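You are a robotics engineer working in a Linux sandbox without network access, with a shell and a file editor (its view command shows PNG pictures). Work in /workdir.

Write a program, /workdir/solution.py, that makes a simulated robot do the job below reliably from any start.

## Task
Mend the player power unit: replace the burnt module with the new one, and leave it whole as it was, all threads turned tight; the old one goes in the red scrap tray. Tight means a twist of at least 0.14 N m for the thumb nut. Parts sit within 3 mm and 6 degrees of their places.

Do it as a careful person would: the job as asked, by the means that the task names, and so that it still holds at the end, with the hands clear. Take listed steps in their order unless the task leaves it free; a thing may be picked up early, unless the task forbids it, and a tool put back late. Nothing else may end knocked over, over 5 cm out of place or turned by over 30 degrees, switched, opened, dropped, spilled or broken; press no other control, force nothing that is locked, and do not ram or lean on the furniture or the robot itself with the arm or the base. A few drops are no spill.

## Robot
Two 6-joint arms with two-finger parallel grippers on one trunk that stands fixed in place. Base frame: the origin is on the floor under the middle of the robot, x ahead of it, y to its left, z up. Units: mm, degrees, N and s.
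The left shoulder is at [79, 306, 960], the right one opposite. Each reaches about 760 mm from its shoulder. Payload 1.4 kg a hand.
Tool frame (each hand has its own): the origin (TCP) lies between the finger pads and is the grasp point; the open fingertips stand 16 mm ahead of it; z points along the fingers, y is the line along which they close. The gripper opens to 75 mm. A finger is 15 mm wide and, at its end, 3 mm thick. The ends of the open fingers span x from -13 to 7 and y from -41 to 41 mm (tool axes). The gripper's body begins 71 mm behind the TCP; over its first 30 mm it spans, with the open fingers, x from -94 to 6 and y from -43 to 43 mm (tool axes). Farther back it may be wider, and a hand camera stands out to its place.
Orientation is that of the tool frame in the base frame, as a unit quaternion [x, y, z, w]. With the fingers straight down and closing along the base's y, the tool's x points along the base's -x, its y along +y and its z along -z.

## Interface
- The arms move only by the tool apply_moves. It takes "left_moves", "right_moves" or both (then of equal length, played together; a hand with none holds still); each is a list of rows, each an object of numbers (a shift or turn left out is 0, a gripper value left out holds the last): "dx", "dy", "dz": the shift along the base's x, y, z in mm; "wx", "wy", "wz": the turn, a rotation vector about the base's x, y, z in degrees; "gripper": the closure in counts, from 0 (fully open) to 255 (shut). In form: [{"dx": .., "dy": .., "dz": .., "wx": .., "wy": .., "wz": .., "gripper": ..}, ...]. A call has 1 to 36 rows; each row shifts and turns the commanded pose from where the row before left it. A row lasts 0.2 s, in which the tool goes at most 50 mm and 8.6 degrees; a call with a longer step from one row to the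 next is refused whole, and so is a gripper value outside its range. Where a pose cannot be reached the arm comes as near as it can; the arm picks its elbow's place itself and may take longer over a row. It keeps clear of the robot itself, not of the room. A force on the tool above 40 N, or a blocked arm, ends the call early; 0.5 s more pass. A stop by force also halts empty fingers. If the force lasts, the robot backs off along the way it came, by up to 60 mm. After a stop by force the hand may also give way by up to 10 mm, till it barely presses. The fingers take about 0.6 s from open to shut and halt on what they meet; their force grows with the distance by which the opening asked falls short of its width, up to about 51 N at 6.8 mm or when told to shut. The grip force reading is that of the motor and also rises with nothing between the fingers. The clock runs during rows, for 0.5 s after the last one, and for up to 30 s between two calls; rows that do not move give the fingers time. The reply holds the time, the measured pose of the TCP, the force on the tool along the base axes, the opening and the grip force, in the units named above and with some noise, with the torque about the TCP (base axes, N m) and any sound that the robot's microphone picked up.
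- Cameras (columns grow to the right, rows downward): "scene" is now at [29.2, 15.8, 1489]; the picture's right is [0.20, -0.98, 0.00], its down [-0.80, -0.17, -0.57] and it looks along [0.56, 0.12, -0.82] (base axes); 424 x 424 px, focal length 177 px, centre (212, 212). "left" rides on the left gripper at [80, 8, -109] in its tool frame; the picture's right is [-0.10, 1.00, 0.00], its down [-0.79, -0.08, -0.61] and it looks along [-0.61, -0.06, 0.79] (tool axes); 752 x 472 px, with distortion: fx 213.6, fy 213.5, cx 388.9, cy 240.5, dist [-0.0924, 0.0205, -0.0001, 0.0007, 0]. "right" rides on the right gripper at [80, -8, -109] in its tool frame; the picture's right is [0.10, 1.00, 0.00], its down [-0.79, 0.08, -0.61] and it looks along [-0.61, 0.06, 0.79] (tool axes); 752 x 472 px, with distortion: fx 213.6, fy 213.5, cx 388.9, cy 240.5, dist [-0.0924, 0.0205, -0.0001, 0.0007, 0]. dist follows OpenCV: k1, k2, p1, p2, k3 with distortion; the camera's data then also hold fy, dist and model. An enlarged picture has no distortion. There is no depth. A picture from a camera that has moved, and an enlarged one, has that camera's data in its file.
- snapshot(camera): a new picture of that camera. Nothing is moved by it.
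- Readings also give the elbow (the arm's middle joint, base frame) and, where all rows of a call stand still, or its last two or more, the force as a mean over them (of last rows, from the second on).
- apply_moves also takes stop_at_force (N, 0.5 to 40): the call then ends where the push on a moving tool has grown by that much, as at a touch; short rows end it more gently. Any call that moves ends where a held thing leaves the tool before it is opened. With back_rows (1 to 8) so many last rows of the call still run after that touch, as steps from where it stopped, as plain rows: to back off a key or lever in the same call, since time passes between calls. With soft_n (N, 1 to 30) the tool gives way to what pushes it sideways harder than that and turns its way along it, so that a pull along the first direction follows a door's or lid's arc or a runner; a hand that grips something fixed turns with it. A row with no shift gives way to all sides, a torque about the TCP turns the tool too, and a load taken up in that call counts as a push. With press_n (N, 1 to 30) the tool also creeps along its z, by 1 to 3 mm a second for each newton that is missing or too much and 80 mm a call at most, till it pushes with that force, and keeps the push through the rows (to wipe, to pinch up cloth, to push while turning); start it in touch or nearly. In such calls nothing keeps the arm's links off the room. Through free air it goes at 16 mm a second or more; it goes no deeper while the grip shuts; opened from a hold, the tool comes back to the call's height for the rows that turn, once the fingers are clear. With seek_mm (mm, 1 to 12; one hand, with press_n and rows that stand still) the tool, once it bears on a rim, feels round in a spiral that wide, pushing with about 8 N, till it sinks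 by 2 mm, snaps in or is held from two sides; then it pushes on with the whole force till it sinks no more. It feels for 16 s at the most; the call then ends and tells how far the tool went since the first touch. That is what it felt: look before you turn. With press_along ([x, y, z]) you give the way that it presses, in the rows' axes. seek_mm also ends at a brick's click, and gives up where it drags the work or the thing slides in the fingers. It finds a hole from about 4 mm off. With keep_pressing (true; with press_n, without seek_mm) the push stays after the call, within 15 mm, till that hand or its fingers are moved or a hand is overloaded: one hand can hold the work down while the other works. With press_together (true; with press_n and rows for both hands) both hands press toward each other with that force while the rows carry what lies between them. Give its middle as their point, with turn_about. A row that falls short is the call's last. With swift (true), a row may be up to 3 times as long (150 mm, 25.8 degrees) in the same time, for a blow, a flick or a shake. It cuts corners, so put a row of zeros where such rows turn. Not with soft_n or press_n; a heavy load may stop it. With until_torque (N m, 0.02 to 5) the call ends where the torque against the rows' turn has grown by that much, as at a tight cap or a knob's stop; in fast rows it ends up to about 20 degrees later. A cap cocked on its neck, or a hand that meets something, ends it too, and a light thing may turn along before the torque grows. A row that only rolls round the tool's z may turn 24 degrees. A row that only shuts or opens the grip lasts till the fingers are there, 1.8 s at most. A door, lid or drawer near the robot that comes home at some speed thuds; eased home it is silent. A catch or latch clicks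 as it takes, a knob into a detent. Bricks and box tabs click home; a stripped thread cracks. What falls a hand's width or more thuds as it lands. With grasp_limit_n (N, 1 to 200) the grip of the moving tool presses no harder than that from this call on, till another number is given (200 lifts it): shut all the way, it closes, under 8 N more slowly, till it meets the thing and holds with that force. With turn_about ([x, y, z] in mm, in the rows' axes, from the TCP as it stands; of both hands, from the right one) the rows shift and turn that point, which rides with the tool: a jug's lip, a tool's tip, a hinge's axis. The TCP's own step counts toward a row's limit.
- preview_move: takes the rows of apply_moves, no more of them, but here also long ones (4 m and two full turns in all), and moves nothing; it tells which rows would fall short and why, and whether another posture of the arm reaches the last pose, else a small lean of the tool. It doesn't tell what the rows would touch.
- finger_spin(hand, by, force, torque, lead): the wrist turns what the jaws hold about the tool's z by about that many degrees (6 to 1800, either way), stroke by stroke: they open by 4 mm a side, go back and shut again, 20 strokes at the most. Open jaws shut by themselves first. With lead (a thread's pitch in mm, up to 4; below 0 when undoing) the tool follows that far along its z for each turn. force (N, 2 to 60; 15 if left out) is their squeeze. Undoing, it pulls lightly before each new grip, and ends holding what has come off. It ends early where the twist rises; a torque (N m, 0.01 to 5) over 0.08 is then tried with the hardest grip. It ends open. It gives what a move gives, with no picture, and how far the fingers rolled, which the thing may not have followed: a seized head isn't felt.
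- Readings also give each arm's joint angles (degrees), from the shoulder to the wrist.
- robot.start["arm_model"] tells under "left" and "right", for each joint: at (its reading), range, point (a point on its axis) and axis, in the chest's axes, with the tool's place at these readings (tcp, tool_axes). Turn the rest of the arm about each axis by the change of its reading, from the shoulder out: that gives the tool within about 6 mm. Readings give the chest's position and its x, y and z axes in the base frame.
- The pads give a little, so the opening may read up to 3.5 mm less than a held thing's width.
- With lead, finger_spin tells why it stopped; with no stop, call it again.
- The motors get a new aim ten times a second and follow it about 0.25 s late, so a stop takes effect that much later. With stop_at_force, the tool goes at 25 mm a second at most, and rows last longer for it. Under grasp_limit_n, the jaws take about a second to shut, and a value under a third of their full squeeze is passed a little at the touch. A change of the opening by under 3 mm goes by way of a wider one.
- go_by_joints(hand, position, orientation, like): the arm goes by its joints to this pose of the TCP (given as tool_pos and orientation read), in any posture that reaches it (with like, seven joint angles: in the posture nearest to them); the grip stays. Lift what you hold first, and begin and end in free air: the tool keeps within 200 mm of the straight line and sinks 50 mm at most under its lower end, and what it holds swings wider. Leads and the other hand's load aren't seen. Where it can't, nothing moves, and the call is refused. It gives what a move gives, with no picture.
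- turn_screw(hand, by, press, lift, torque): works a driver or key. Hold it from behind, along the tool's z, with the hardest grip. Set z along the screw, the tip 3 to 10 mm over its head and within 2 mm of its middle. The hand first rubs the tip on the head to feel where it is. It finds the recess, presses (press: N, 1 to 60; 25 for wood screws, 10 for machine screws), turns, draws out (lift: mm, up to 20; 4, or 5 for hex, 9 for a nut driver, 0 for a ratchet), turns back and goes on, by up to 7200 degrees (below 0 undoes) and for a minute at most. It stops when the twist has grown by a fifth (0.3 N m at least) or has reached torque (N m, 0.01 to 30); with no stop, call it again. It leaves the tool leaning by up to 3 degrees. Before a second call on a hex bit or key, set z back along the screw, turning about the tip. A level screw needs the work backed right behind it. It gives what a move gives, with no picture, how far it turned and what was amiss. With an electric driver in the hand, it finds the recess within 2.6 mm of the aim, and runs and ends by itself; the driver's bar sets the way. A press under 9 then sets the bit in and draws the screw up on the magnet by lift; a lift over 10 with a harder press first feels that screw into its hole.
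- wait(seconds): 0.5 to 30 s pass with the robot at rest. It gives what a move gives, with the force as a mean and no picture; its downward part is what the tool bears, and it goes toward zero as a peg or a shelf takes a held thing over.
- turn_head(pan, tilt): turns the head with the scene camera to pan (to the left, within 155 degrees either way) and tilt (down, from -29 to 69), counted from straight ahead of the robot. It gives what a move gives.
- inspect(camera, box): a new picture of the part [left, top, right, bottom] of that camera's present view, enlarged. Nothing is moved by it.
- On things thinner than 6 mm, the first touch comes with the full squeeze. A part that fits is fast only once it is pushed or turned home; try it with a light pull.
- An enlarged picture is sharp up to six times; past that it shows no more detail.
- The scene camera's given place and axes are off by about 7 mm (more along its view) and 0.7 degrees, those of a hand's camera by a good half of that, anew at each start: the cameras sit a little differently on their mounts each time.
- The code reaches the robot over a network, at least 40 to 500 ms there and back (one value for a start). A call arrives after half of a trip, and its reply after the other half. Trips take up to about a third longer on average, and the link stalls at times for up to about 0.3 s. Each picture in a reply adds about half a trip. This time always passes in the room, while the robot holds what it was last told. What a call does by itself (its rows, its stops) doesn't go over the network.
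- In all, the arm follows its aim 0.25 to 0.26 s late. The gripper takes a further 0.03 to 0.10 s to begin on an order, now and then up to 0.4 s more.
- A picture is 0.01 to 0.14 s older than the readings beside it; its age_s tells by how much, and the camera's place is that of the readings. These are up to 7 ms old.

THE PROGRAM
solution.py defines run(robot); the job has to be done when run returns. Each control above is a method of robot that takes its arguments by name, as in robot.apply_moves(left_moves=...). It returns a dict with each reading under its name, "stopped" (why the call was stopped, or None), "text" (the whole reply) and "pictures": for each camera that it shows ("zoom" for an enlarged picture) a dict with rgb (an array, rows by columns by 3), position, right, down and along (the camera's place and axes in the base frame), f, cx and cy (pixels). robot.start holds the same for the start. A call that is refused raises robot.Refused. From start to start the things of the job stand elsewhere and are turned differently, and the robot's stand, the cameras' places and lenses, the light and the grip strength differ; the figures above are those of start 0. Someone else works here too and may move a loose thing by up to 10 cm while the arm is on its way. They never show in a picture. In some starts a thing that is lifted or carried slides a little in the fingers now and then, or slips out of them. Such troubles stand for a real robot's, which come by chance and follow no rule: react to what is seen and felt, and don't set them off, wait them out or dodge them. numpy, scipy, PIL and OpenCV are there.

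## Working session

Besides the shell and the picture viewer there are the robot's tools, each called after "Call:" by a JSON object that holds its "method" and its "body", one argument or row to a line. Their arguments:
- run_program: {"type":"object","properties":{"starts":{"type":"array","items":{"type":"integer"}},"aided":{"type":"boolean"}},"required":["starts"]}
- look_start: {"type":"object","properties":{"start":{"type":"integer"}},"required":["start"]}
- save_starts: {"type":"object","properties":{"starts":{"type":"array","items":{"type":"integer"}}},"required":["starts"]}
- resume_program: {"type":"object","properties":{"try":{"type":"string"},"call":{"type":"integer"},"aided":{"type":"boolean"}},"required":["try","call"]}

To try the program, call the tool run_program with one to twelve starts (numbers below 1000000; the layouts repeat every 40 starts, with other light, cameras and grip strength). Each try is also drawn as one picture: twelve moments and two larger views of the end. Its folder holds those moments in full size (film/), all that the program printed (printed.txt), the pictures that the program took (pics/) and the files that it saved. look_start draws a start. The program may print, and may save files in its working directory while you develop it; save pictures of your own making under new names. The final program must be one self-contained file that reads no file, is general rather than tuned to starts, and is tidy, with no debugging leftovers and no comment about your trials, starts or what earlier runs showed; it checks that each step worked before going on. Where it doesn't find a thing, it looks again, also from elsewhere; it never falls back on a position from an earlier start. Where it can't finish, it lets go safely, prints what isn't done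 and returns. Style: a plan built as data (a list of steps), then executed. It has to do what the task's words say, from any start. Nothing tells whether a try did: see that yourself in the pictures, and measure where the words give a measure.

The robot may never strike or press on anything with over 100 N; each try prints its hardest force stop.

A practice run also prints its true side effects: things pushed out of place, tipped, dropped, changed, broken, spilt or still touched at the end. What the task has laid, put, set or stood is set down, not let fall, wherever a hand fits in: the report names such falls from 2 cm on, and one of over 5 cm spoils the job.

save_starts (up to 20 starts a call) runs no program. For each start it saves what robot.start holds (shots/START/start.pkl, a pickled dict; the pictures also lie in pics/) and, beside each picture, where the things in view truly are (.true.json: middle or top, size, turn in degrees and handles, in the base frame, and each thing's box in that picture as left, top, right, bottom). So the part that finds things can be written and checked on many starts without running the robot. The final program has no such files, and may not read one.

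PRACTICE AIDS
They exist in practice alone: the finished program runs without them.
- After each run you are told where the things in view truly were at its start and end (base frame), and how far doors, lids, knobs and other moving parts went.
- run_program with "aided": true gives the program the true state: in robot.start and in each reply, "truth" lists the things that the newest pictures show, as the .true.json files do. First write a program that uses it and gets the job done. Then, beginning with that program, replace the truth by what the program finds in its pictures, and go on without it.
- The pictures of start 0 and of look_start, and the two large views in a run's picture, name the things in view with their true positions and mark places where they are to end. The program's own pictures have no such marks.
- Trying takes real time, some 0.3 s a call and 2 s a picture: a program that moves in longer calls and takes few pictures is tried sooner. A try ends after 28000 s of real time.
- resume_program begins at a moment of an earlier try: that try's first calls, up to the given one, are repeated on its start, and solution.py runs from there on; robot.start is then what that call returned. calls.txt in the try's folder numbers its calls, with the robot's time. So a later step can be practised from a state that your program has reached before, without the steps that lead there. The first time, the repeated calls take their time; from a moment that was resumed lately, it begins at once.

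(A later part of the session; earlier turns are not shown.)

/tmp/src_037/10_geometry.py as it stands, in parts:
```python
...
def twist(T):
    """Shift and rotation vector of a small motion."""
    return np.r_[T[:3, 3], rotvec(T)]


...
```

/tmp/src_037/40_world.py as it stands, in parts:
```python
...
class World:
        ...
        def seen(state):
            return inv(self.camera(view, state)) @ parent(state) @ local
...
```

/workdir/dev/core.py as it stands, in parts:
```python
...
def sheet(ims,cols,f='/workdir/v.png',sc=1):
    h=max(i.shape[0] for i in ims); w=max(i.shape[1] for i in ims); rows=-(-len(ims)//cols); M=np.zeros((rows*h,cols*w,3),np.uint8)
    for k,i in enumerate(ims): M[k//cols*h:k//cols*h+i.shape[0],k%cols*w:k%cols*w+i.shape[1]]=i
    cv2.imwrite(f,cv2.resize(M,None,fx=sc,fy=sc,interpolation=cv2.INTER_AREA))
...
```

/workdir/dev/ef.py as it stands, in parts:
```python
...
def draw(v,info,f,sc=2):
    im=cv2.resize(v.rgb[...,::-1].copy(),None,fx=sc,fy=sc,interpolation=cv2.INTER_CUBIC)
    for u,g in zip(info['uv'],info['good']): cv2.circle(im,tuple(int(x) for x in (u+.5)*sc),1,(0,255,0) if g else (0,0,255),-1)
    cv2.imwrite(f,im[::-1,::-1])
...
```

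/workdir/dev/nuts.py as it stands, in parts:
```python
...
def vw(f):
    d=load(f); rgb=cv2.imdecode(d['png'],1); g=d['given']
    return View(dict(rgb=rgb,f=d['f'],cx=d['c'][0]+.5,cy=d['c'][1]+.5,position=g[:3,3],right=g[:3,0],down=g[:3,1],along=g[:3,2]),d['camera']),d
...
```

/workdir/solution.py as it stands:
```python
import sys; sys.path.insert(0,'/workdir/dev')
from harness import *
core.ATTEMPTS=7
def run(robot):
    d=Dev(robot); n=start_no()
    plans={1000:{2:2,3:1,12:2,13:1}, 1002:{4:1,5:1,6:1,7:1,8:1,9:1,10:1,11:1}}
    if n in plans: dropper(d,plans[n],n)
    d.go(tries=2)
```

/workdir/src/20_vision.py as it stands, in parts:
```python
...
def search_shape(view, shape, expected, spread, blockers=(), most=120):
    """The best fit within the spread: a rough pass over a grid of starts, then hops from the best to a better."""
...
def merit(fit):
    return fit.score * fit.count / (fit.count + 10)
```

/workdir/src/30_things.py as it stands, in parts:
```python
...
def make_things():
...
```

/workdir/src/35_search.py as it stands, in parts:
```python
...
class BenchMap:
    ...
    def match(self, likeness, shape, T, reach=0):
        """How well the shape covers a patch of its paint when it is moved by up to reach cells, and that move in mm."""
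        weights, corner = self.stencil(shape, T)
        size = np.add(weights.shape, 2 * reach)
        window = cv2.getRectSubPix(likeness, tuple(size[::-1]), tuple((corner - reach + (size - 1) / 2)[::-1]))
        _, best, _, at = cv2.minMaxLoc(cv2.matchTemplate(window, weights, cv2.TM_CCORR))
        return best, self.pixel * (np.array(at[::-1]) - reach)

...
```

View /workdir/v.png

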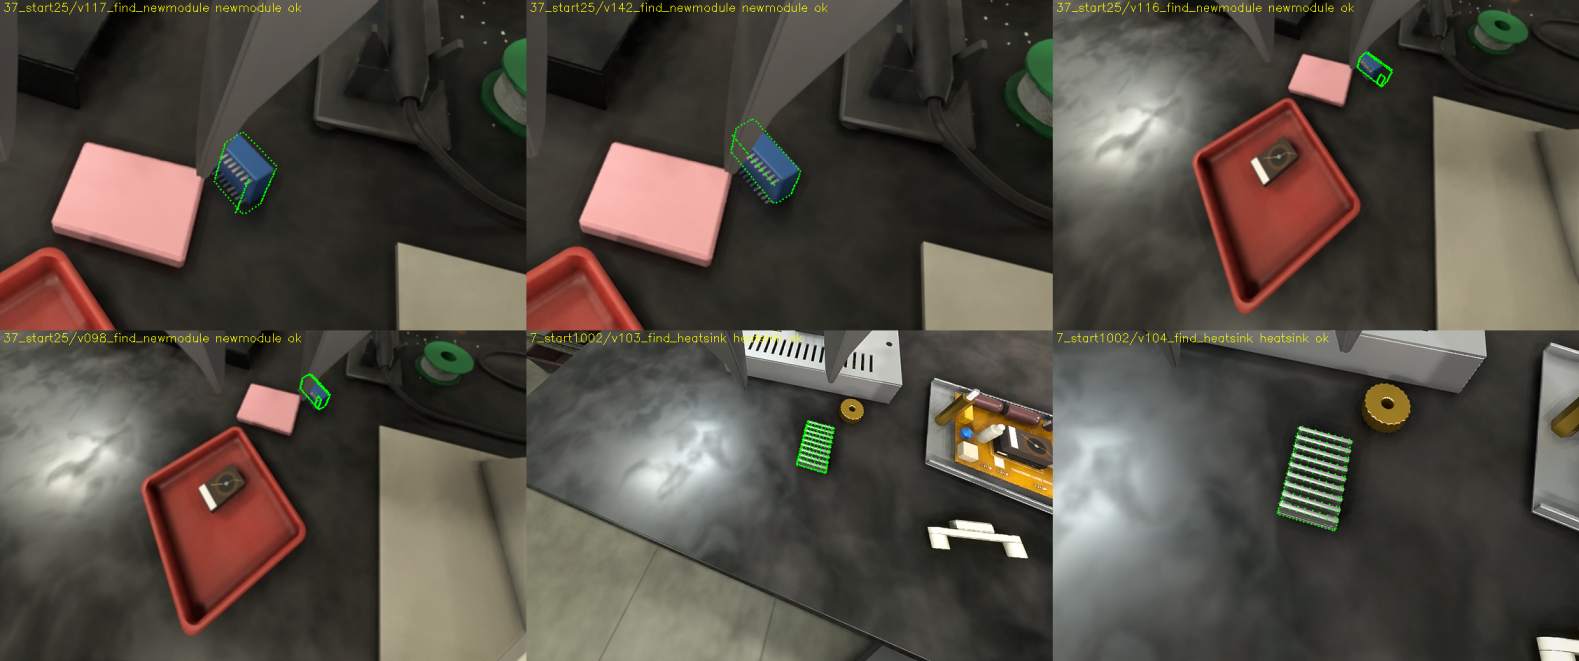

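```bash
cd /workdir/dev; cat > t31.py <<'E'
from nuts import *
import re
T=make_things(); ims=[]
for run in sorted(glob.glob('/workdir/runs/03[27]_start*')):
    step=None; seen=set(); lines=open(run+'/log.txt').read().split('\n')
    for i,l in enumerate(lines):
        m=re.match(r"===== (\d+)",l)
        if m: step=int(m.group(1))
        if step in(5,6,7) and step not in seen and '_case l' in l and 'travel<close_in' in lines[i-1]:
            seen.add(step); f=run+'/'+l.split()[2]+'.pkl'; v,d=vw(f); th=T[{5:'clamp',6:'heat sink',7:'burnt module'}[step]]
            U=d['fit'][0]; E=U@th.seat.place
            bl=[(s,P) for s,P in d['blockers'] if not (np.allclose(P[:3,3],(d['E']@th.seat.place)[:3,3],atol=.5))]+[(s,U) for s in T['case'].solids]
            for s,P in bl: s.corners=None
            f=search_shape(v,th.shape,E,np.diag(np.square(SEATED)),bl)
            print(run[-13:],th.name,'%.2f %d merit %.2f even %.2f'%(f.score,f.count,merit(f),f.even),twist(inv(E)@f.pose).round(1))
            if 'start2' in run and '032' in run or '1000' in run: ims.append(draw(v,[(th.shape,f.pose,bl)],sc=1))
sheet(ims,3,sc=.7)
E
python3 t31.py
```

```text
ns/032_start0 clamp 0.99 87 merit 0.89 even 0.92 [-0.1 -0.2 -0.  -0.2 -0.3 -0.1]
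ns/032_start0 heat sink 0.99 202 merit 0.94 even 0.98 [-0.2  0.1 -0.3  0.2  0.1  0.1]
ns/032_start0 burnt module 0.92 85 merit 0.82 even 0.87 [-0.6 -0.1 -0.1 -0.1 -0.5 -0.2]
ns/032_start2 clamp 0.99 80 merit 0.88 even 0.92 [-0.  -0.2  0.1 -0.  -0.4 -0. ]
ns/032_start2 heat sink 0.99 188 merit 0.94 even 0.99 [-0.4  0.3 -0.4  0.2 -0.1 -0.2]
ns/032_start2 burnt module 0.92 83 merit 0.82 even 0.85 [-0.4 -0.2 -0.3 -0.1 -0.6 -0.5]
ns/032_start3 clamp 0.96 89 merit 0.86 even 0.78 [-0.1  0.   0.1 -0.2 -0.4 -0. ]
ns/032_start3 heat sink 0.99 195 merit 0.94 even 0.99 [-0.5  0.4 -0.4  0.1  0.1  0. ]
ns/032_start3 burnt module 0.91 86 merit 0.81 even 0.87 [-0.4 -0.2 -0.4  0.  -0.3 -0.4]
ns/032_start7 clamp 0.95 81 merit 0.85 even 0.84 [-0.2 -0.2  0.1 -0.1 -0.5 -0.1]
ns/032_start7 heat sink 0.99 201 merit 0.94 even 0.96 [-0.4 -0.2 -0.4  0.5  0.1  0.5]
ns/032_start7 burnt module 0.83 86 merit 0.74 even 0.80 [-0.4 -0.1 -0.1 -0.1 -0.7 -0.4]
ns/037_start1 clamp 0.95 86 merit 0.85 even 0.78 [-0.2 -0.   0.1  0.1 -0.2  0.1]
ns/037_start1 heat sink 0.98 180 merit 0.93 even 0.98 [-0.6 -0.1 -0.5  0.3  0.  -0.1]
ns/037_start1 burnt module 0.82 84 merit 0.73 even 0.80 [-0.6  0.  -0.3 -0.  -0.1 -0. ]
037_start1000 clamp 0.98 84 merit 0.87 even 0.88 [-0.1 -0.1  0.1  0.1 -0.   0.1]
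037_start1000 heat sink 0.18 185 merit 0.17 even 0.15 [ 0.4  0.   0.3  0.1  0.1 -0.1]
037_start1002 clamp 0.94 87 merit 0.85 even 0.77 [-0.1  0.   0.  -0.2 -0.3  0.1]
037_start1002 heat sink 0.98 201 merit 0.93 even 0.92 [-0.1  0.5 -0.2  0.3  0.1  0.2]
037_start1002 burnt module 0.94 83 merit 0.84 even 0.88 [-0.5 -0.1 -0.2 -0.2 -0.6 -0.5]
s/037_start25 clamp 0.98 118 merit 0.91 even 0.88 [-0.1  0.1  0.2 -0.1 -0.2  0.1]
s/037_start25 heat sink 1.00 202 merit 0.95 even 1.00 [-0.5  0.  -0.4  0.2 -0.   0.3]
s/037_start25 burnt module 0.75 79 merit 0.66 even 0.74 [-0.4  0.1 -0.2 -0.1 -0.6  0.1]
```

```bash
cd /workdir; for f in runs/032_start{0,2,3,7} runs/037_start{1,25,1002,1000}; do echo "## $f"; awk '/===== 5/{f=1} /===== 6/{f=0} f' $f/log.txt | grep -B1 -A4 "grip<shut_on" | head -6 | cut -c1-130; done; grep -i "sink" runs/037_start1000/printed.txt | head
```

```text
## runs/032_start0
345.2 #167 l settle<close_in U [-19.6  -6.9  46.3] F [-0.4, 0.3, 0.4] op 24.5   
346.4 #168 l grip<shut_on U [-19.9  -6.   45.9] F [-1.6, 0.2, 1.1] op 10.0   
347.8 #169 l push<draw_off U [-19.5  -6.1  46.4] F [-0.8, 0.8, -4.2] op 10.0 lead 7.5  
349.3 #170 l push<draw_off U [-19.4  -4.9  51.4] F [0.6, 0.6, 0.3] op 10.0 lead 11.4  ['heard: pop']
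350.3 #171 l draw_off<free U [-20.6  -5.9  55.5] F [-0.5, 0.7, 0.4] op 10.0   
351.7 #172 l draw_off<free U [-19.2  -7.7  68.1] F [-0.8, -0.5, -0.4] op 10.0   
## runs/032_start2
355.8 #169 l settle<close_in U [-20.3  -5.1  46.7] F [-1.0, 0.6, 0.1] op 24.3   
357.0 #170 l grip<shut_on U [-19.7  -5.6  46.3] F [0.8, 0.1, 2.3] op 10.1   
358.5 #171 l push<draw_off U [-20.1  -5.3  46.9] F [-0.4, -0.5, -0.8] op 10.1 lead 7.0  
359.9 #172 l push<draw_off U [-19.4  -4.9  49.6] F [-0.5, 0.3, -0.7] op 10.1 lead 10.6  ['heard: pop']
361.2 #173 l draw_off<free U [-19.6  -6.1  57.1] F [0.8, -0.4, -0.3] op 10.1   
362.6 #174 l draw_off<free U [-19.2  -6.2  70.1] F [0.2, 0.7, -0.7] op 10.1   
## runs/032_start3
338.8 #167 l settle<close_in U [-20.4  -6.2  47.1] F [0.4, -0.6, -0.1] op 24.4   
340.0 #168 l grip<shut_on U [-19.6  -6.4  46.6] F [0.4, 0.2, 1.6] op 10.1   
341.4 #169 l push<draw_off U [-20.5  -6.2  46.7] F [-1.8, -0.7, -2.5] op 10.1 lead 7.5  
342.7 #170 l push<draw_off U [-20.   -5.6  50.7] F [0.1, 0.1, -0.3] op 10.1 lead 11.3  ['heard: pop']
343.9 #171 l draw_off<free U [-19.3  -7.4  58.2] F [-0.4, 0.3, -0.3] op 10.1   
345.3 #172 l draw_off<free U [-20.   -7.5  68.8] F [0.1, 0.4, -0.2] op 10.1   
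## runs/032_start7
379.9 #193 l settle<close_in U [-19.9  -5.3  46.7] F [-0.7, 0.6, 1.2] op 24.7   
381.0 #194 l grip<shut_on U [-19.7  -5.5  45.4] F [1.5, 0.6, 0.8] op 10.0   
382.3 #195 l push<draw_off U [-19.8  -5.4  45.8] F [0.2, 0.5, -2.3] op 10.0 lead 7.8  
383.6 #196 l push<draw_off U [-19.3  -4.9  50.4] F [-0.7, 1.7, -0.3] op 10.0 lead 11.8  ['heard: pop']
384.7 #197 l draw_off<free U [-19.6  -3.9  55.7] F [0.6, 0.4, -1.2] op 10.0   
386.0 #198 l draw_off<free U [-20.1  -6.   68.2] F [-0.5, 0.2, -0.5] op 10.0   
## runs/037_start1
431.3 #214 l settle<close_in U [-19.3  -5.4  45.2] F [-0.5, 0.6, 0.9] op 24.5   
432.5 #215 l grip<shut_on U [-19.3  -6.3  46.6] F [0.7, 0.1, 1.0] op 10.5   ['heard: pop']
433.7 #216 l push<draw_off U [-20.1  -6.   47.7] F [1.3, 0.3, -0.7] op 10.5 lead 5.3  
435.0 #217 l push<draw_off U [-20.1  -5.8  50.4] F [1.3, 0.4, -0.8] op 10.5 lead 8.0  
436.0 #218 l draw_off<free U [-19.6  -6.6  56.9] F [0.2, -0.4, -1.5] op 10.5   
437.2 #219 l draw_off<free U [-18.1  -8.4  68.9] F [0.8, 0.1, -0.8] op 10.5   
## runs/037_start25
339.4 #172 l settle<close_in U [-19.8  -6.4  47.2] F [-0.5, 0.3, 0.6] op 24.8   
340.9 #173 l grip<shut_on U [-20.   -4.9  47.3] F [0.8, 1.1, 1.4] op 9.8   
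342.2 #174 l push<draw_off U [-19.5  -5.   47.7] F [-0.2, 0.0, -1.8] op 9.8 lead 5.7  
343.4 #175 l push<draw_off U [-19.6  -4.8  48. ] F [0.6, 0.1, -3.0] op 9.8 lead 8.6  
344.6 #176 l push<draw_off U [-19.   -3.1  54.3] F [0.4, 0.5, -0.3] op 9.8 lead 11.7  ['heard: pop']
345.4 #177 l draw_off<free U [-21.   -5.1  58.1] F [0.2, 0.8, -0.2] op 9.8   
## runs/037_start1002
371.2 #186 l settle<close_in U [-19.7  -6.   46.2] F [0.4, 1.0, 2.0] op 24.7   
372.3 #187 l grip<shut_on U [-19.9  -6.3  46.6] F [-1.4, 0.5, 1.8] op 10.0   
373.5 #188 l push<draw_off U [-20.1  -5.8  47. ] F [-1.3, 1.2, -1.5] op 10.0 lead 6.9  
374.8 #189 l push<draw_off U [-20.2  -5.9  47.2] F [-1.6, 1.2, -3.5] op 10.0 lead 10.5  
376.0 #190 l push<draw_off U [-20.   -4.   53.6] F [0.0, -0.2, 0.9] op 10.0 lead 14.2  ['heard: pop']
376.9 #191 l draw_off<free U [-20.5  -6.5  57.6] F [-1.8, -0.4, 0.1] op 10.0   
## runs/037_start1000
780.6 #351 l settle<close_in U [-19.4  -5.4  45.9] F [-0.7, 0.3, 0.4] op 24.6   
782.7 #352 l grip<shut_on U [-18.9  -5.9  46.8] F [1.4, 2.2, 2.3] op 10.0   
784.2 #353 l push<draw_off U [-18.7  -5.5  47.3] F [0.6, 0.8, -0.9] op 10.0 lead 7.3  
785.6 #354 l push<draw_off U [-19.3  -4.8  52. ] F [0.4, 0.0, -0.3] op 10.0 lead 11.1  ['heard: pop']
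786.7 #355 l draw_off<free U [-17.9  -5.1  56.8] F [0.0, -0.5, -0.6] op 10.0   
788.1 #356 l draw_off<free U [-18.7  -6.2  69.3] F [-0.6, 0.2, -0.8] op 9.9   
take_off heat sink: the fingers closed to 28.0 mm on the heat sink, which is 25 wide
take_off heat sink: the fingers closed to 17.7 mm on the heat sink, which is 25 wide
take_off heat sink: the fingers closed to 17.4 mm on the heat sink, which is 25 wide
take_off heat sink: the fingers closed to 18.0 mm on the heat sink, which is 25 wide
take_off heat sink: the fingers closed to 17.7 mm on the heat sink, which is 25 wide
take_off heat sink: the fingers closed to 17.5 mm on the heat sink, which is 25 wide
take_off heat sink: the fingers closed to 18.2 mm on the heat sink, which is 25 wide
```

```bash
cd /workdir; ls; wc -l src/*.py; cat build.sh stub.sh; cat dev/ed.py
```

```text
build.sh
dev
mont.py
pics
runs
shots
solution.py
src
start0
stub.sh
tab.py
v.png
   157 src/10_geometry.py
   240 src/20_vision.py
   178 src/30_things.py
   151 src/35_search.py
    90 src/40_world.py
   179 src/50_arm.py
   203 src/60_bench.py
   257 src/70_planner.py
   216 src/80_hands.py
   349 src/85_job.py
    46 src/90_run.py
  2066 total
#!/bin/sh
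# final program from the sources
cd /workdir; cat src/[0-9]*.py > solution.py; python3 -c "import ast;ast.parse(open('solution.py').read())" && wc solution.py
#!/bin/sh
# dev stub; $1 = state pkl to resume from
cd /workdir; R=None; [ -n "$1" ] && R="'/workdir/$1'"
cat > solution.py <<F
import sys; sys.path.insert(0,'/workdir/dev')
from harness import *
def run(robot): Dev(robot,$R).go(upto=${2:-99},tries=2)
F
def sub(p,a,b,n=1):
    p='/workdir/src/'+p; s=open(p).read(); assert s.count(a)>=1,(p,a); assert n!=1 or s.count(a)==1,(p,a,s.count(a)); open(p,'w').write(s.replace(a,b))
def between(p,a,b,new):
    p='/workdir/src/'+p; s=open(p).read(); i=s.index(a); j=s.index(b,i+1) if b else len(s); open(p,'w').write(s[:i]+new+s[j:])
```

```bash
cd /workdir; cat src/10_geometry.py src/20_vision.py
```

```text
from collections import namedtuple
from functools import lru_cache
from itertools import cycle, product

import cv2
import numpy as np
from scipy import ndimage
from scipy.spatial import ConvexHull, distance
from scipy.spatial.transform import Rotation


class Setback(Exception):
    """A step did not work; the message says what was seen or felt."""


# ---------------------------------------------------------------- geometry

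def rot(x=0.0, y=0.0, z=0.0):
    """Rotation matrix of a rotation vector in degrees."""
    return cv2.Rodrigues(np.radians([x, y, z]))[0]


def rotvec(R):
    return np.degrees(Rotation.from_matrix(R[:3, :3]).as_rotvec())


def pose(p=(0, 0, 0), R=None):
    T = np.eye(4)
    T[:3, 3] = p
    if R is not None:
        T[:3, :3] = R
    return T


def flat(x, y, z, yaw=0.0):
    return pose((x, y, z), rot(z=yaw))


def inv(T):
    return pose(-T[:3, :3].T @ T[:3, 3], T[:3, :3].T)


def apply(T, points):
    return np.asarray(points, float) @ T[:3, :3].T + T[:3, 3]


def twist(T):
    """Shift and rotation vector of a small motion."""
    return np.r_[T[:3, 3], rotvec(T)]


def untwist(v):
    return pose(v[:3], rot(*v[3:]))


def shifted(T, dx=0.0, dy=0.0, dz=0.0):
    return pose((dx, dy, dz)) @ T


def turned(T, R, pivot):
    return pose(pivot, R) @ pose(-np.asarray(pivot)) @ T


def apart(A, B):
    """Distance and angle between two poses."""
    return norm(A[:3, 3] - B[:3, 3]), norm(rotvec(inv(A) @ B))


def blend(A, B, share):
    turn = rot(*(share * rotvec(B[:3, :3] @ A[:3, :3].T)))
    return pose(A[:3, 3] + share * (B[:3, 3] - A[:3, 3]), turn @ A[:3, :3])


def yaw_of(T):
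    return np.degrees(np.arctan2(T[1, 0], T[0, 0]))


def tilt_of(T):
    return np.degrees(np.arccos(np.clip(T[2, 2], -1, 1)))


def wrap(angle):
    return (angle + 180) % 360 - 180


def norm(v):
    return float(np.linalg.norm(v))


def downward(x, y, z, yaw=0.0, lean=0.0):
    """Tool pose with the fingers down, the camera behind and the tips leaning ahead by lean."""
    return pose((x, y, z), rot(z=yaw) @ rot(y=180 - lean))


JOINT_STIFFNESS = np.array([80.0, 80.0, 80.0, 10.0, 10.0, 10.0])       # N m per radian


class Linkage:
    """Closed-form kinematics of one arm.

    Joints: heading, shoulder, elbow, wrist pitch, wrist yaw, roll.
    """

    def __init__(self, model, chest):
        points = np.array(model["point"]) + chest
        at, limits = np.array(model["at"]), np.array(model["range"])
        used = [0, 1, 3, 4, 5, 6]
        side = np.sign(model["axis"][0][2])
        sign, zero = np.array([side, 1, 1, 1, side, side]), np.array([0, 0, 0, 0, 90, 0])
        self.low, self.high = np.sort((limits[used].T - zero) * sign, axis=0)
        q = (at[used] - zero) * sign
        self.base = np.r_[points[0, :2], points[1, 2]]
        shoulder, elbow, wrist, knuckle = (points[[1, 3, 4, 5]] - self.base) @ rot(z=q[0])
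        self.offset = shoulder[0]
        self.upper, self.fore = norm(elbow - shoulder), norm(wrist - elbow)
        self.bend = np.degrees(np.arctan2(*(wrist - elbow)[::2])) - q[1] - q[2]
        self.wrist = (knuckle - wrist) @ rot(y=q[1:4].sum())[:, 2]
        self.hand = np.zeros(3)
        self.hand = apply(inv(self.forward(q)), np.array(model["tcp"]) + chest)

    def joints_at(self, q):
        """Places of the elbow, the wrist and the knuckle (the wrist's yaw joint)."""
        a = np.radians([q[1], q[1] + q[2] + self.bend, q[1] + q[2] + q[3]])
        lengths = np.array([self.upper, self.fore, self.wrist])
        r, z = self.offset + np.cumsum(lengths * np.sin(a)), np.cumsum(lengths * np.cos(a))
        heading = np.radians(q[0])
        return self.base + np.c_[r * np.cos(heading), r * np.sin(heading), z]

    def forward(self, q):
        R = rot(z=q[0]) @ rot(y=q[1] + q[2] + q[3]) @ rot(x=q[4]) @ rot(z=q[5])
        return pose(self.joints_at(q)[2] + R @ self.hand, R)

    def inverse(self, T):
        """Joints for a tool pose; beyond reach the elbow comes out below its limit."""
        knuckle = T[:3, 3] - T[:3, :3] @ self.hand - self.base
        heading = np.degrees(np.arctan2(knuckle[1], knuckle[0]))
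        M = rot(z=-heading) @ T[:3, :3]
        pitch = np.arctan2(M[0, 2], M[2, 2]) % (2 * np.pi)
        yaw, roll = np.degrees([-np.arcsin(np.clip(M[1, 2], -1, 1)), np.arctan2(M[1, 0], M[1, 1])])
        r = np.hypot(*knuckle[:2]) - self.offset - self.wrist * np.sin(pitch)
        z = knuckle[2] - self.wrist * np.cos(pitch)
        cosine = (r * r + z * z - self.upper ** 2 - self.fore ** 2) / (2 * self.upper * self.fore)
        fold = np.arccos(np.clip(cosine, -1, 1)) - max(cosine - 1, 0) * 3
        shoulder = np.degrees(np.arctan2(r, z) - np.arctan2(self.fore * np.sin(fold),
                                                             self.upper + self.fore * np.cos(fold)))
        elbow = np.degrees(fold) - self.bend
        return np.array([heading, shoulder, elbow, np.degrees(pitch) - shoulder - elbow, yaw, roll])

    def give(self, q, force):
        """Degrees by which the soft joints must be aimed ahead for the tool to push with this force."""
        place = self.forward(q)[:3, 3]
        levers = np.array([self.forward(q + 0.01 * e)[:3, 3] - place for e in np.eye(6)]) / np.radians(10)
        return np.degrees(levers @ force / JOINT_STIFFNESS)

    def margin(self, q):
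        """Degrees that are left to the nearest joint limit or to the stretched elbow."""
        return min((q - self.low).min(), (self.high - q).min(), (q[2] + self.bend - 22) / 2)


# ---------------------------------------------------------------- edge models and their fit to a picture

UP = np.array([0.0, 0.0, 1.0])
LIGHT = np.ones(3) / 3                  # colour steps across an edge, from outside to inside
ORANGE = np.array([0.7, 0.0, -0.7])
GREEN = np.array([-0.35, 0.7, -0.35])
RED = np.array([0.7, -0.35, -0.35])
BLUE = np.array([-0.5, 0.0, 0.7])
CREAM = np.array([0.0, 0.3, 0.7])
ANY = np.zeros(3)


def rectangle(x0, x1, y0, y1):
    return np.array([(x0, y0), (x1, y0), (x1, y1), (x0, y1)], float)


def octagon(x, y, cut):
    half = np.array([(x - cut, -y), (x, cut - y), (x, y - cut), (x - cut, y)], float)
    return np.r_[half, -half]


def stadium(x, radius):
    a = np.radians(np.linspace(-90, 90, 7))
    half = np.c_[x + radius * np.cos(a), radius * np.sin(a)]
    return np.r_[half, -half]


def circle(x, y, radius, corners=20):
    a = np.arange(corners) * 2 * np.pi / corners
    return np.c_[x + radius * np.cos(a), y + radius * np.sin(a)]


class Solid:
    """A convex body, as the planes that bound it."""

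    def __init__(self, corners):
        self.corners = np.array(corners, float)
        self.planes = np.unique(ConvexHull(corners).equations.round(4), axis=0)

    @classmethod
    def prism(cls, outline, z0, z1):
        return cls([(x, y, z) for x, y in outline for z in (z0, z1)])

    def crossing(self, eye, points, grow):
        """Where the rays from eye (0) through the points (1) enter the body; inf for a miss."""
        height = self.planes[:, :3] @ eye + self.planes[:, 3] - grow
        slope = (points - eye) @ self.planes[:, :3].T + 1e-9
        at = -height / slope
        enter = np.where(slope < 0, at, -np.inf).max(1)
        leave = np.where(slope > 0, at, np.inf).min(1)
        return np.where((enter < leave) & (leave > 0), enter, np.inf)


class Shape:
    """Points along the edges of a thing, and the solids that can hide them."""

    def __init__(self, step=2.0, grain=4.0, period=0.0):
        self.step, self.solids = step, []
        self.period = period                    # after which its pattern repeats along x
        self.grain = grain                      # a fit finds its way from about this far off
        self.edges = np.zeros((0, 6, 3))        # point, tangent, inward, two face normals, colour step

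    def edge(self, a, b, inward, colour, faces=(UP, UP), step=None):
        """With two like faces it is a painted line, else it counts where it is the outline."""
        a, b = np.array(a, float), np.array(b, float)
        count = max(1, int(norm(b - a) / (step or self.step)))
        rows = [(a + (b - a) * (i + 0.5) / count, (b - a) / norm(b - a), inward, *faces, colour)
                for i in range(count)]
        self.edges = np.concatenate([self.edges, np.array(rows, float)])
        return self

    def patch(self, outline, z, colour, step=None, face=UP):
        """A level area; outlines run counter-clockwise."""
        for a, b in zip(outline, np.roll(outline, -1, 0)):
            self.edge((*a, z), (*b, z), np.cross(UP, (*(b - a), 0)), colour, (face, face), step)
        return self

    def bar(self, x, half, y, z0, z1):
        """A light upright bar on each of the two long sides."""
        for side, edge in product((1, -1), repeat=2):
            face = (0, side, 0)
            self.edge((x + half * edge, y * side, z0), (x + half * edge, y * side, z1), (-edge, 0, 0), LIGHT, (face, face), 2.7)
        return self

    def prism(self, outline, z0, z1, colour=None, bevel=0.0):
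        """An upright body; without a colour it only hides what lies behind it."""
        sides = (np.roll(outline, -1, 0) - outline)[:, ::-1] * (1, -1)
        sides /= np.linalg.norm(sides, axis=1)[:, None]
        before = np.roll(sides, 1, 0)
        mitre = (sides + before) / (1 + (sides * before).sum(1))[:, None]
        levels = [(z0, bevel), (z0 + bevel, 0), (z1 - bevel, 0), (z1, bevel)] if bevel else [(z0, 0), (z1, 0)]
        rings = [np.c_[outline - inset * mitre, np.full(len(outline), z)] for z, inset in levels]
        self.solids.append(Solid(np.concatenate(rings)))
        if colour is None:
            return self
        for i, (side, other) in enumerate(zip(np.c_[sides, 0 * sides[:, 0]], np.c_[before, 0 * sides[:, 0]])):
            faces = [-UP, side - UP, side, side + UP, UP] if bevel else [-UP, side, UP]
            for ring, below, above in zip(rings, faces, faces[1:]):
                self.edge(ring[i], ring[(i + 1) % len(ring)], -below - above, colour, (below, above))
            self.edge((*outline[i], z0 + bevel), (*outline[i], z1 - bevel), -side - other, colour, (side, other))
        return self

    def visible(self, T, blockers=()):
        """The edge points that show; T and the blockers' poses are in the camera's frame."""
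        eye = inv(T)[:3, 3]
        facing = np.einsum("nij,nj->ni", self.edges[:, 3:5], eye - self.edges[:, 0]) > 0
        painted = (self.edges[:, 3] == self.edges[:, 4]).all(1)
        shown = np.where(painted, facing[:, 0], facing[:, 0] != facing[:, 1])
        edges, painted = self.edges[shown], painted[shown]
        shown = np.ones(len(edges), bool)
        for solid in self.solids:
            shown &= solid.crossing(eye, edges[:, 0], -0.2) > np.where(painted, 0.997, 1e6)
        for solid, place in blockers:
            to_solid = inv(place)
            shown &= solid.crossing(to_solid[:3, 3], apply(to_solid @ T, edges[:, 0]), 0.8) > 1
        return edges[shown]


class View:
    """An enlarged (and so undistorted) picture with the camera's place as it was given."""

    def __init__(self, picture, camera):
        self.camera, self.rgb, self.focal = camera, picture["rgb"], picture["f"]
        self.centre = np.array([picture["cx"], picture["cy"]]) - 0.5
        u, _, vt = np.linalg.svd(np.array([picture["right"], picture["down"], picture["along"]]).T)
        self.given = pose(picture["position"], u @ vt)
        self.smooth = cv2.GaussianBlur(self.rgb.astype(np.float32), (0, 0), 0.8) + 20

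    def project(self, points):
        return points[..., :2] / np.maximum(points[..., 2:], 1) * self.focal + self.centre

    def inside(self, pixels, border=0):
        size = np.array(self.rgb.shape[1::-1])
        return ((pixels >= border) & (pixels <= size - 1 - border)).all(-1)

    def sample(self, pixels):
        pixels = pixels.astype(np.float32)
        return cv2.remap(self.smooth, pixels[..., 0], pixels[..., 1], cv2.INTER_LINEAR,
                         borderMode=cv2.BORDER_REPLICATE)

    def edge_candidates(self, pixels, normals, colours, reach):
        """Offsets and strengths of the colour steps that lie across each edge point."""
        offsets = np.arange(-reach - 2, reach + 3.0)
        lines = pixels[:, None] + normals[:, None] * offsets[:, None]
        aside = 1.5 * normals[:, None, ::-1] * (1, -1)
        profile = self.sample(lines - aside) + self.sample(lines) + self.sample(lines + aside)
        level = (profile[:, 2:] + profile[:, :-2]) / 4 + profile.mean(1, keepdims=True) / 2
        change = (profile[:, 2:] - profile[:, :-2]) / level
        response = np.where(colours.any(1)[:, None], (change * colours[:, None]).sum(-1),
                            np.sqrt((change ** 2).mean(-1)))
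        a, b, c = response[:, :-2], response[:, 1:-1], response[:, 2:]
        peak = (b > a) & (b >= c) & (b > 0.04)
        fine = np.where(peak, 0.5 * (a - c) / np.minimum(a - 2 * b + c, -1e-6), 0)
        return offsets[2:-2] + fine, np.where(peak, b / (np.abs(b) + 0.15), 0)


Fit = namedtuple("Fit", "pose score count information even")


def fit_shape(view, shape, expected, spread, blockers=(), start=None, reaches=(3, 1.5, 0.8, 0.5), thin=1):
    """Pose of a shape in the camera's frame that lays its edges on the picture's.

    spread is the covariance of the expected pose in the shape's own frame. The score is the
    share of the visible edge points that found an edge; in the even one all sides count alike.
    """
    T = expected if start is None else start
    stiffness = np.linalg.inv(spread)
    for reach in reaches:
        edges = shape.visible(T, blockers)[::thin]
        edges = edges[view.inside(view.project(apply(T, edges[:, 0])), 4)]
        if len(edges) < 6:
            return Fit(T, 0.0, 0, np.zeros((6, 6)), 0.0)
        points = edges[:, 0]
        seen = apply(T, points)
        pixels, scale = view.project(seen), view.focal / np.median(seen[:, 2])
        normals = (view.project(apply(T, points + 0.1 * edges[:, 1])) - pixels)[:, ::-1] * (1, -1)
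        inward = view.project(apply(T, points + 0.1 * edges[:, 2])) - pixels
        normals *= (np.sign((normals * inward).sum(1)) / (np.linalg.norm(normals, axis=1) + 1e-9))[:, None]
        offsets, strength = view.edge_candidates(pixels, normals, edges[:, 5], int(max(reach * scale, 2)) + 1)
        trust = min(1.0, 30 / len(points)) / max(0.2 * scale, 0.5, 0.3 * reach * scale) ** 2
        for share in (0.7, 0.7, 0.5, 0.4, 0.4):
            seen = apply(T, points)
            misses = offsets - ((view.project(seen) - pixels) * normals).sum(1)[:, None]
            weights = strength / (1 + (misses / max(share * reach * scale, 0.6)) ** 2) ** 2
            best = np.arange(len(points)), weights.argmax(1)
            miss, weight = misses[best], weights[best] * trust
            slope = np.c_[normals, -(normals * seen[:, :2]).sum(1) / seen[:, 2]] * view.focal / seen[:, 2:]
            slope = slope @ T[:3, :3]
            jacobian = np.c_[slope, np.radians(np.cross(points, slope))]
            information = (jacobian.T * weight) @ jacobian
            pull = (jacobian.T * weight) @ miss + stiffness @ twist(inv(T) @ expected)
            T = T @ untwist(np.linalg.solve(information + stiffness, pull))
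    tolerance = max(0.7 * reaches[-1], 0.0035 * np.ptp(points, axis=0).max())
    found = (weight > 0) & (np.abs(miss) < max(1.0, tolerance * scale))
    rarity = 1 / ((normals @ normals.T > 0.8).sum(1) + 2)
    return Fit(T, found.mean(), len(points), information, np.average(found, weights=rarity))


def doubts(shape, T, spread):
    """Independent errors of one sigma as twists, and by how many mm each moves the edges across the view."""
    points = shape.edges[::5, 0]
    seen = apply(T, points)
    moves = np.concatenate([np.broadcast_to(np.eye(3), (len(points), 3, 3)),
                            np.radians(np.cross(np.eye(3), points[:, None]))], 1) @ T[:3, :3].T
    rays = seen / np.linalg.norm(seen, axis=1, keepdims=True)
    root = np.linalg.cholesky(spread)
    across = root.T @ np.cross(moves, rays[:, None])
    squares, modes = np.linalg.eigh(np.einsum("nik,njk->ij", across, across) / len(points))
    return (root @ modes).T[::-1], np.sqrt(np.abs(squares))[::-1]


def search_shape(view, shape, expected, spread, blockers=(), most=120):
    """The best fit within the spread: a rough pass over a grid of starts, then hops from the best to a better."""
    errors, sizes = doubts(shape, expected, spread)
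    thin = max(1, len(shape.visible(expected)) // 70)

    def best_from(starts, reach):
        if len(starts) > 4:
            rough = [fit_shape(view, shape, expected, spread, blockers, T, (reach, 2), thin) for T in starts]
            starts = [fit.pose for fit in sorted(rough, key=merit)[-4:]]
        return max((fit_shape(view, shape, expected, spread, blockers, T) for T in starts), key=merit)

    step = max(shape.grain, np.sqrt(np.pi * 9 * sizes[0] * sizes[1] / most))
    grid = np.mgrid[-15:16, -15:16].reshape(2, -1).T * step / sizes[:2]
    best = best_from([expected @ untwist(cell @ errors[:2]) for cell in grid if norm(cell) <= 3], step)
    hops = [(shape.period * count, 0, 0, 0, 0, 0) for count in (1, 2) if shape.period]
    hops += [error / size * length for error, size in zip(errors, sizes)
             for length in shape.grain * np.array([0.7, 1.5]) if length < 3 * size]
    while hops and best.score < 0.95:
        hopped = best_from([best.pose @ untwist(np.multiply(hop, side)) for hop in hops for side in (1, -1)], shape.grain)
        if merit(hopped) < merit(best) + 0.01:
            break
        best = hopped
    return best


def merit(fit):
    return fit.score * fit.count / (fit.count + 10)
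```

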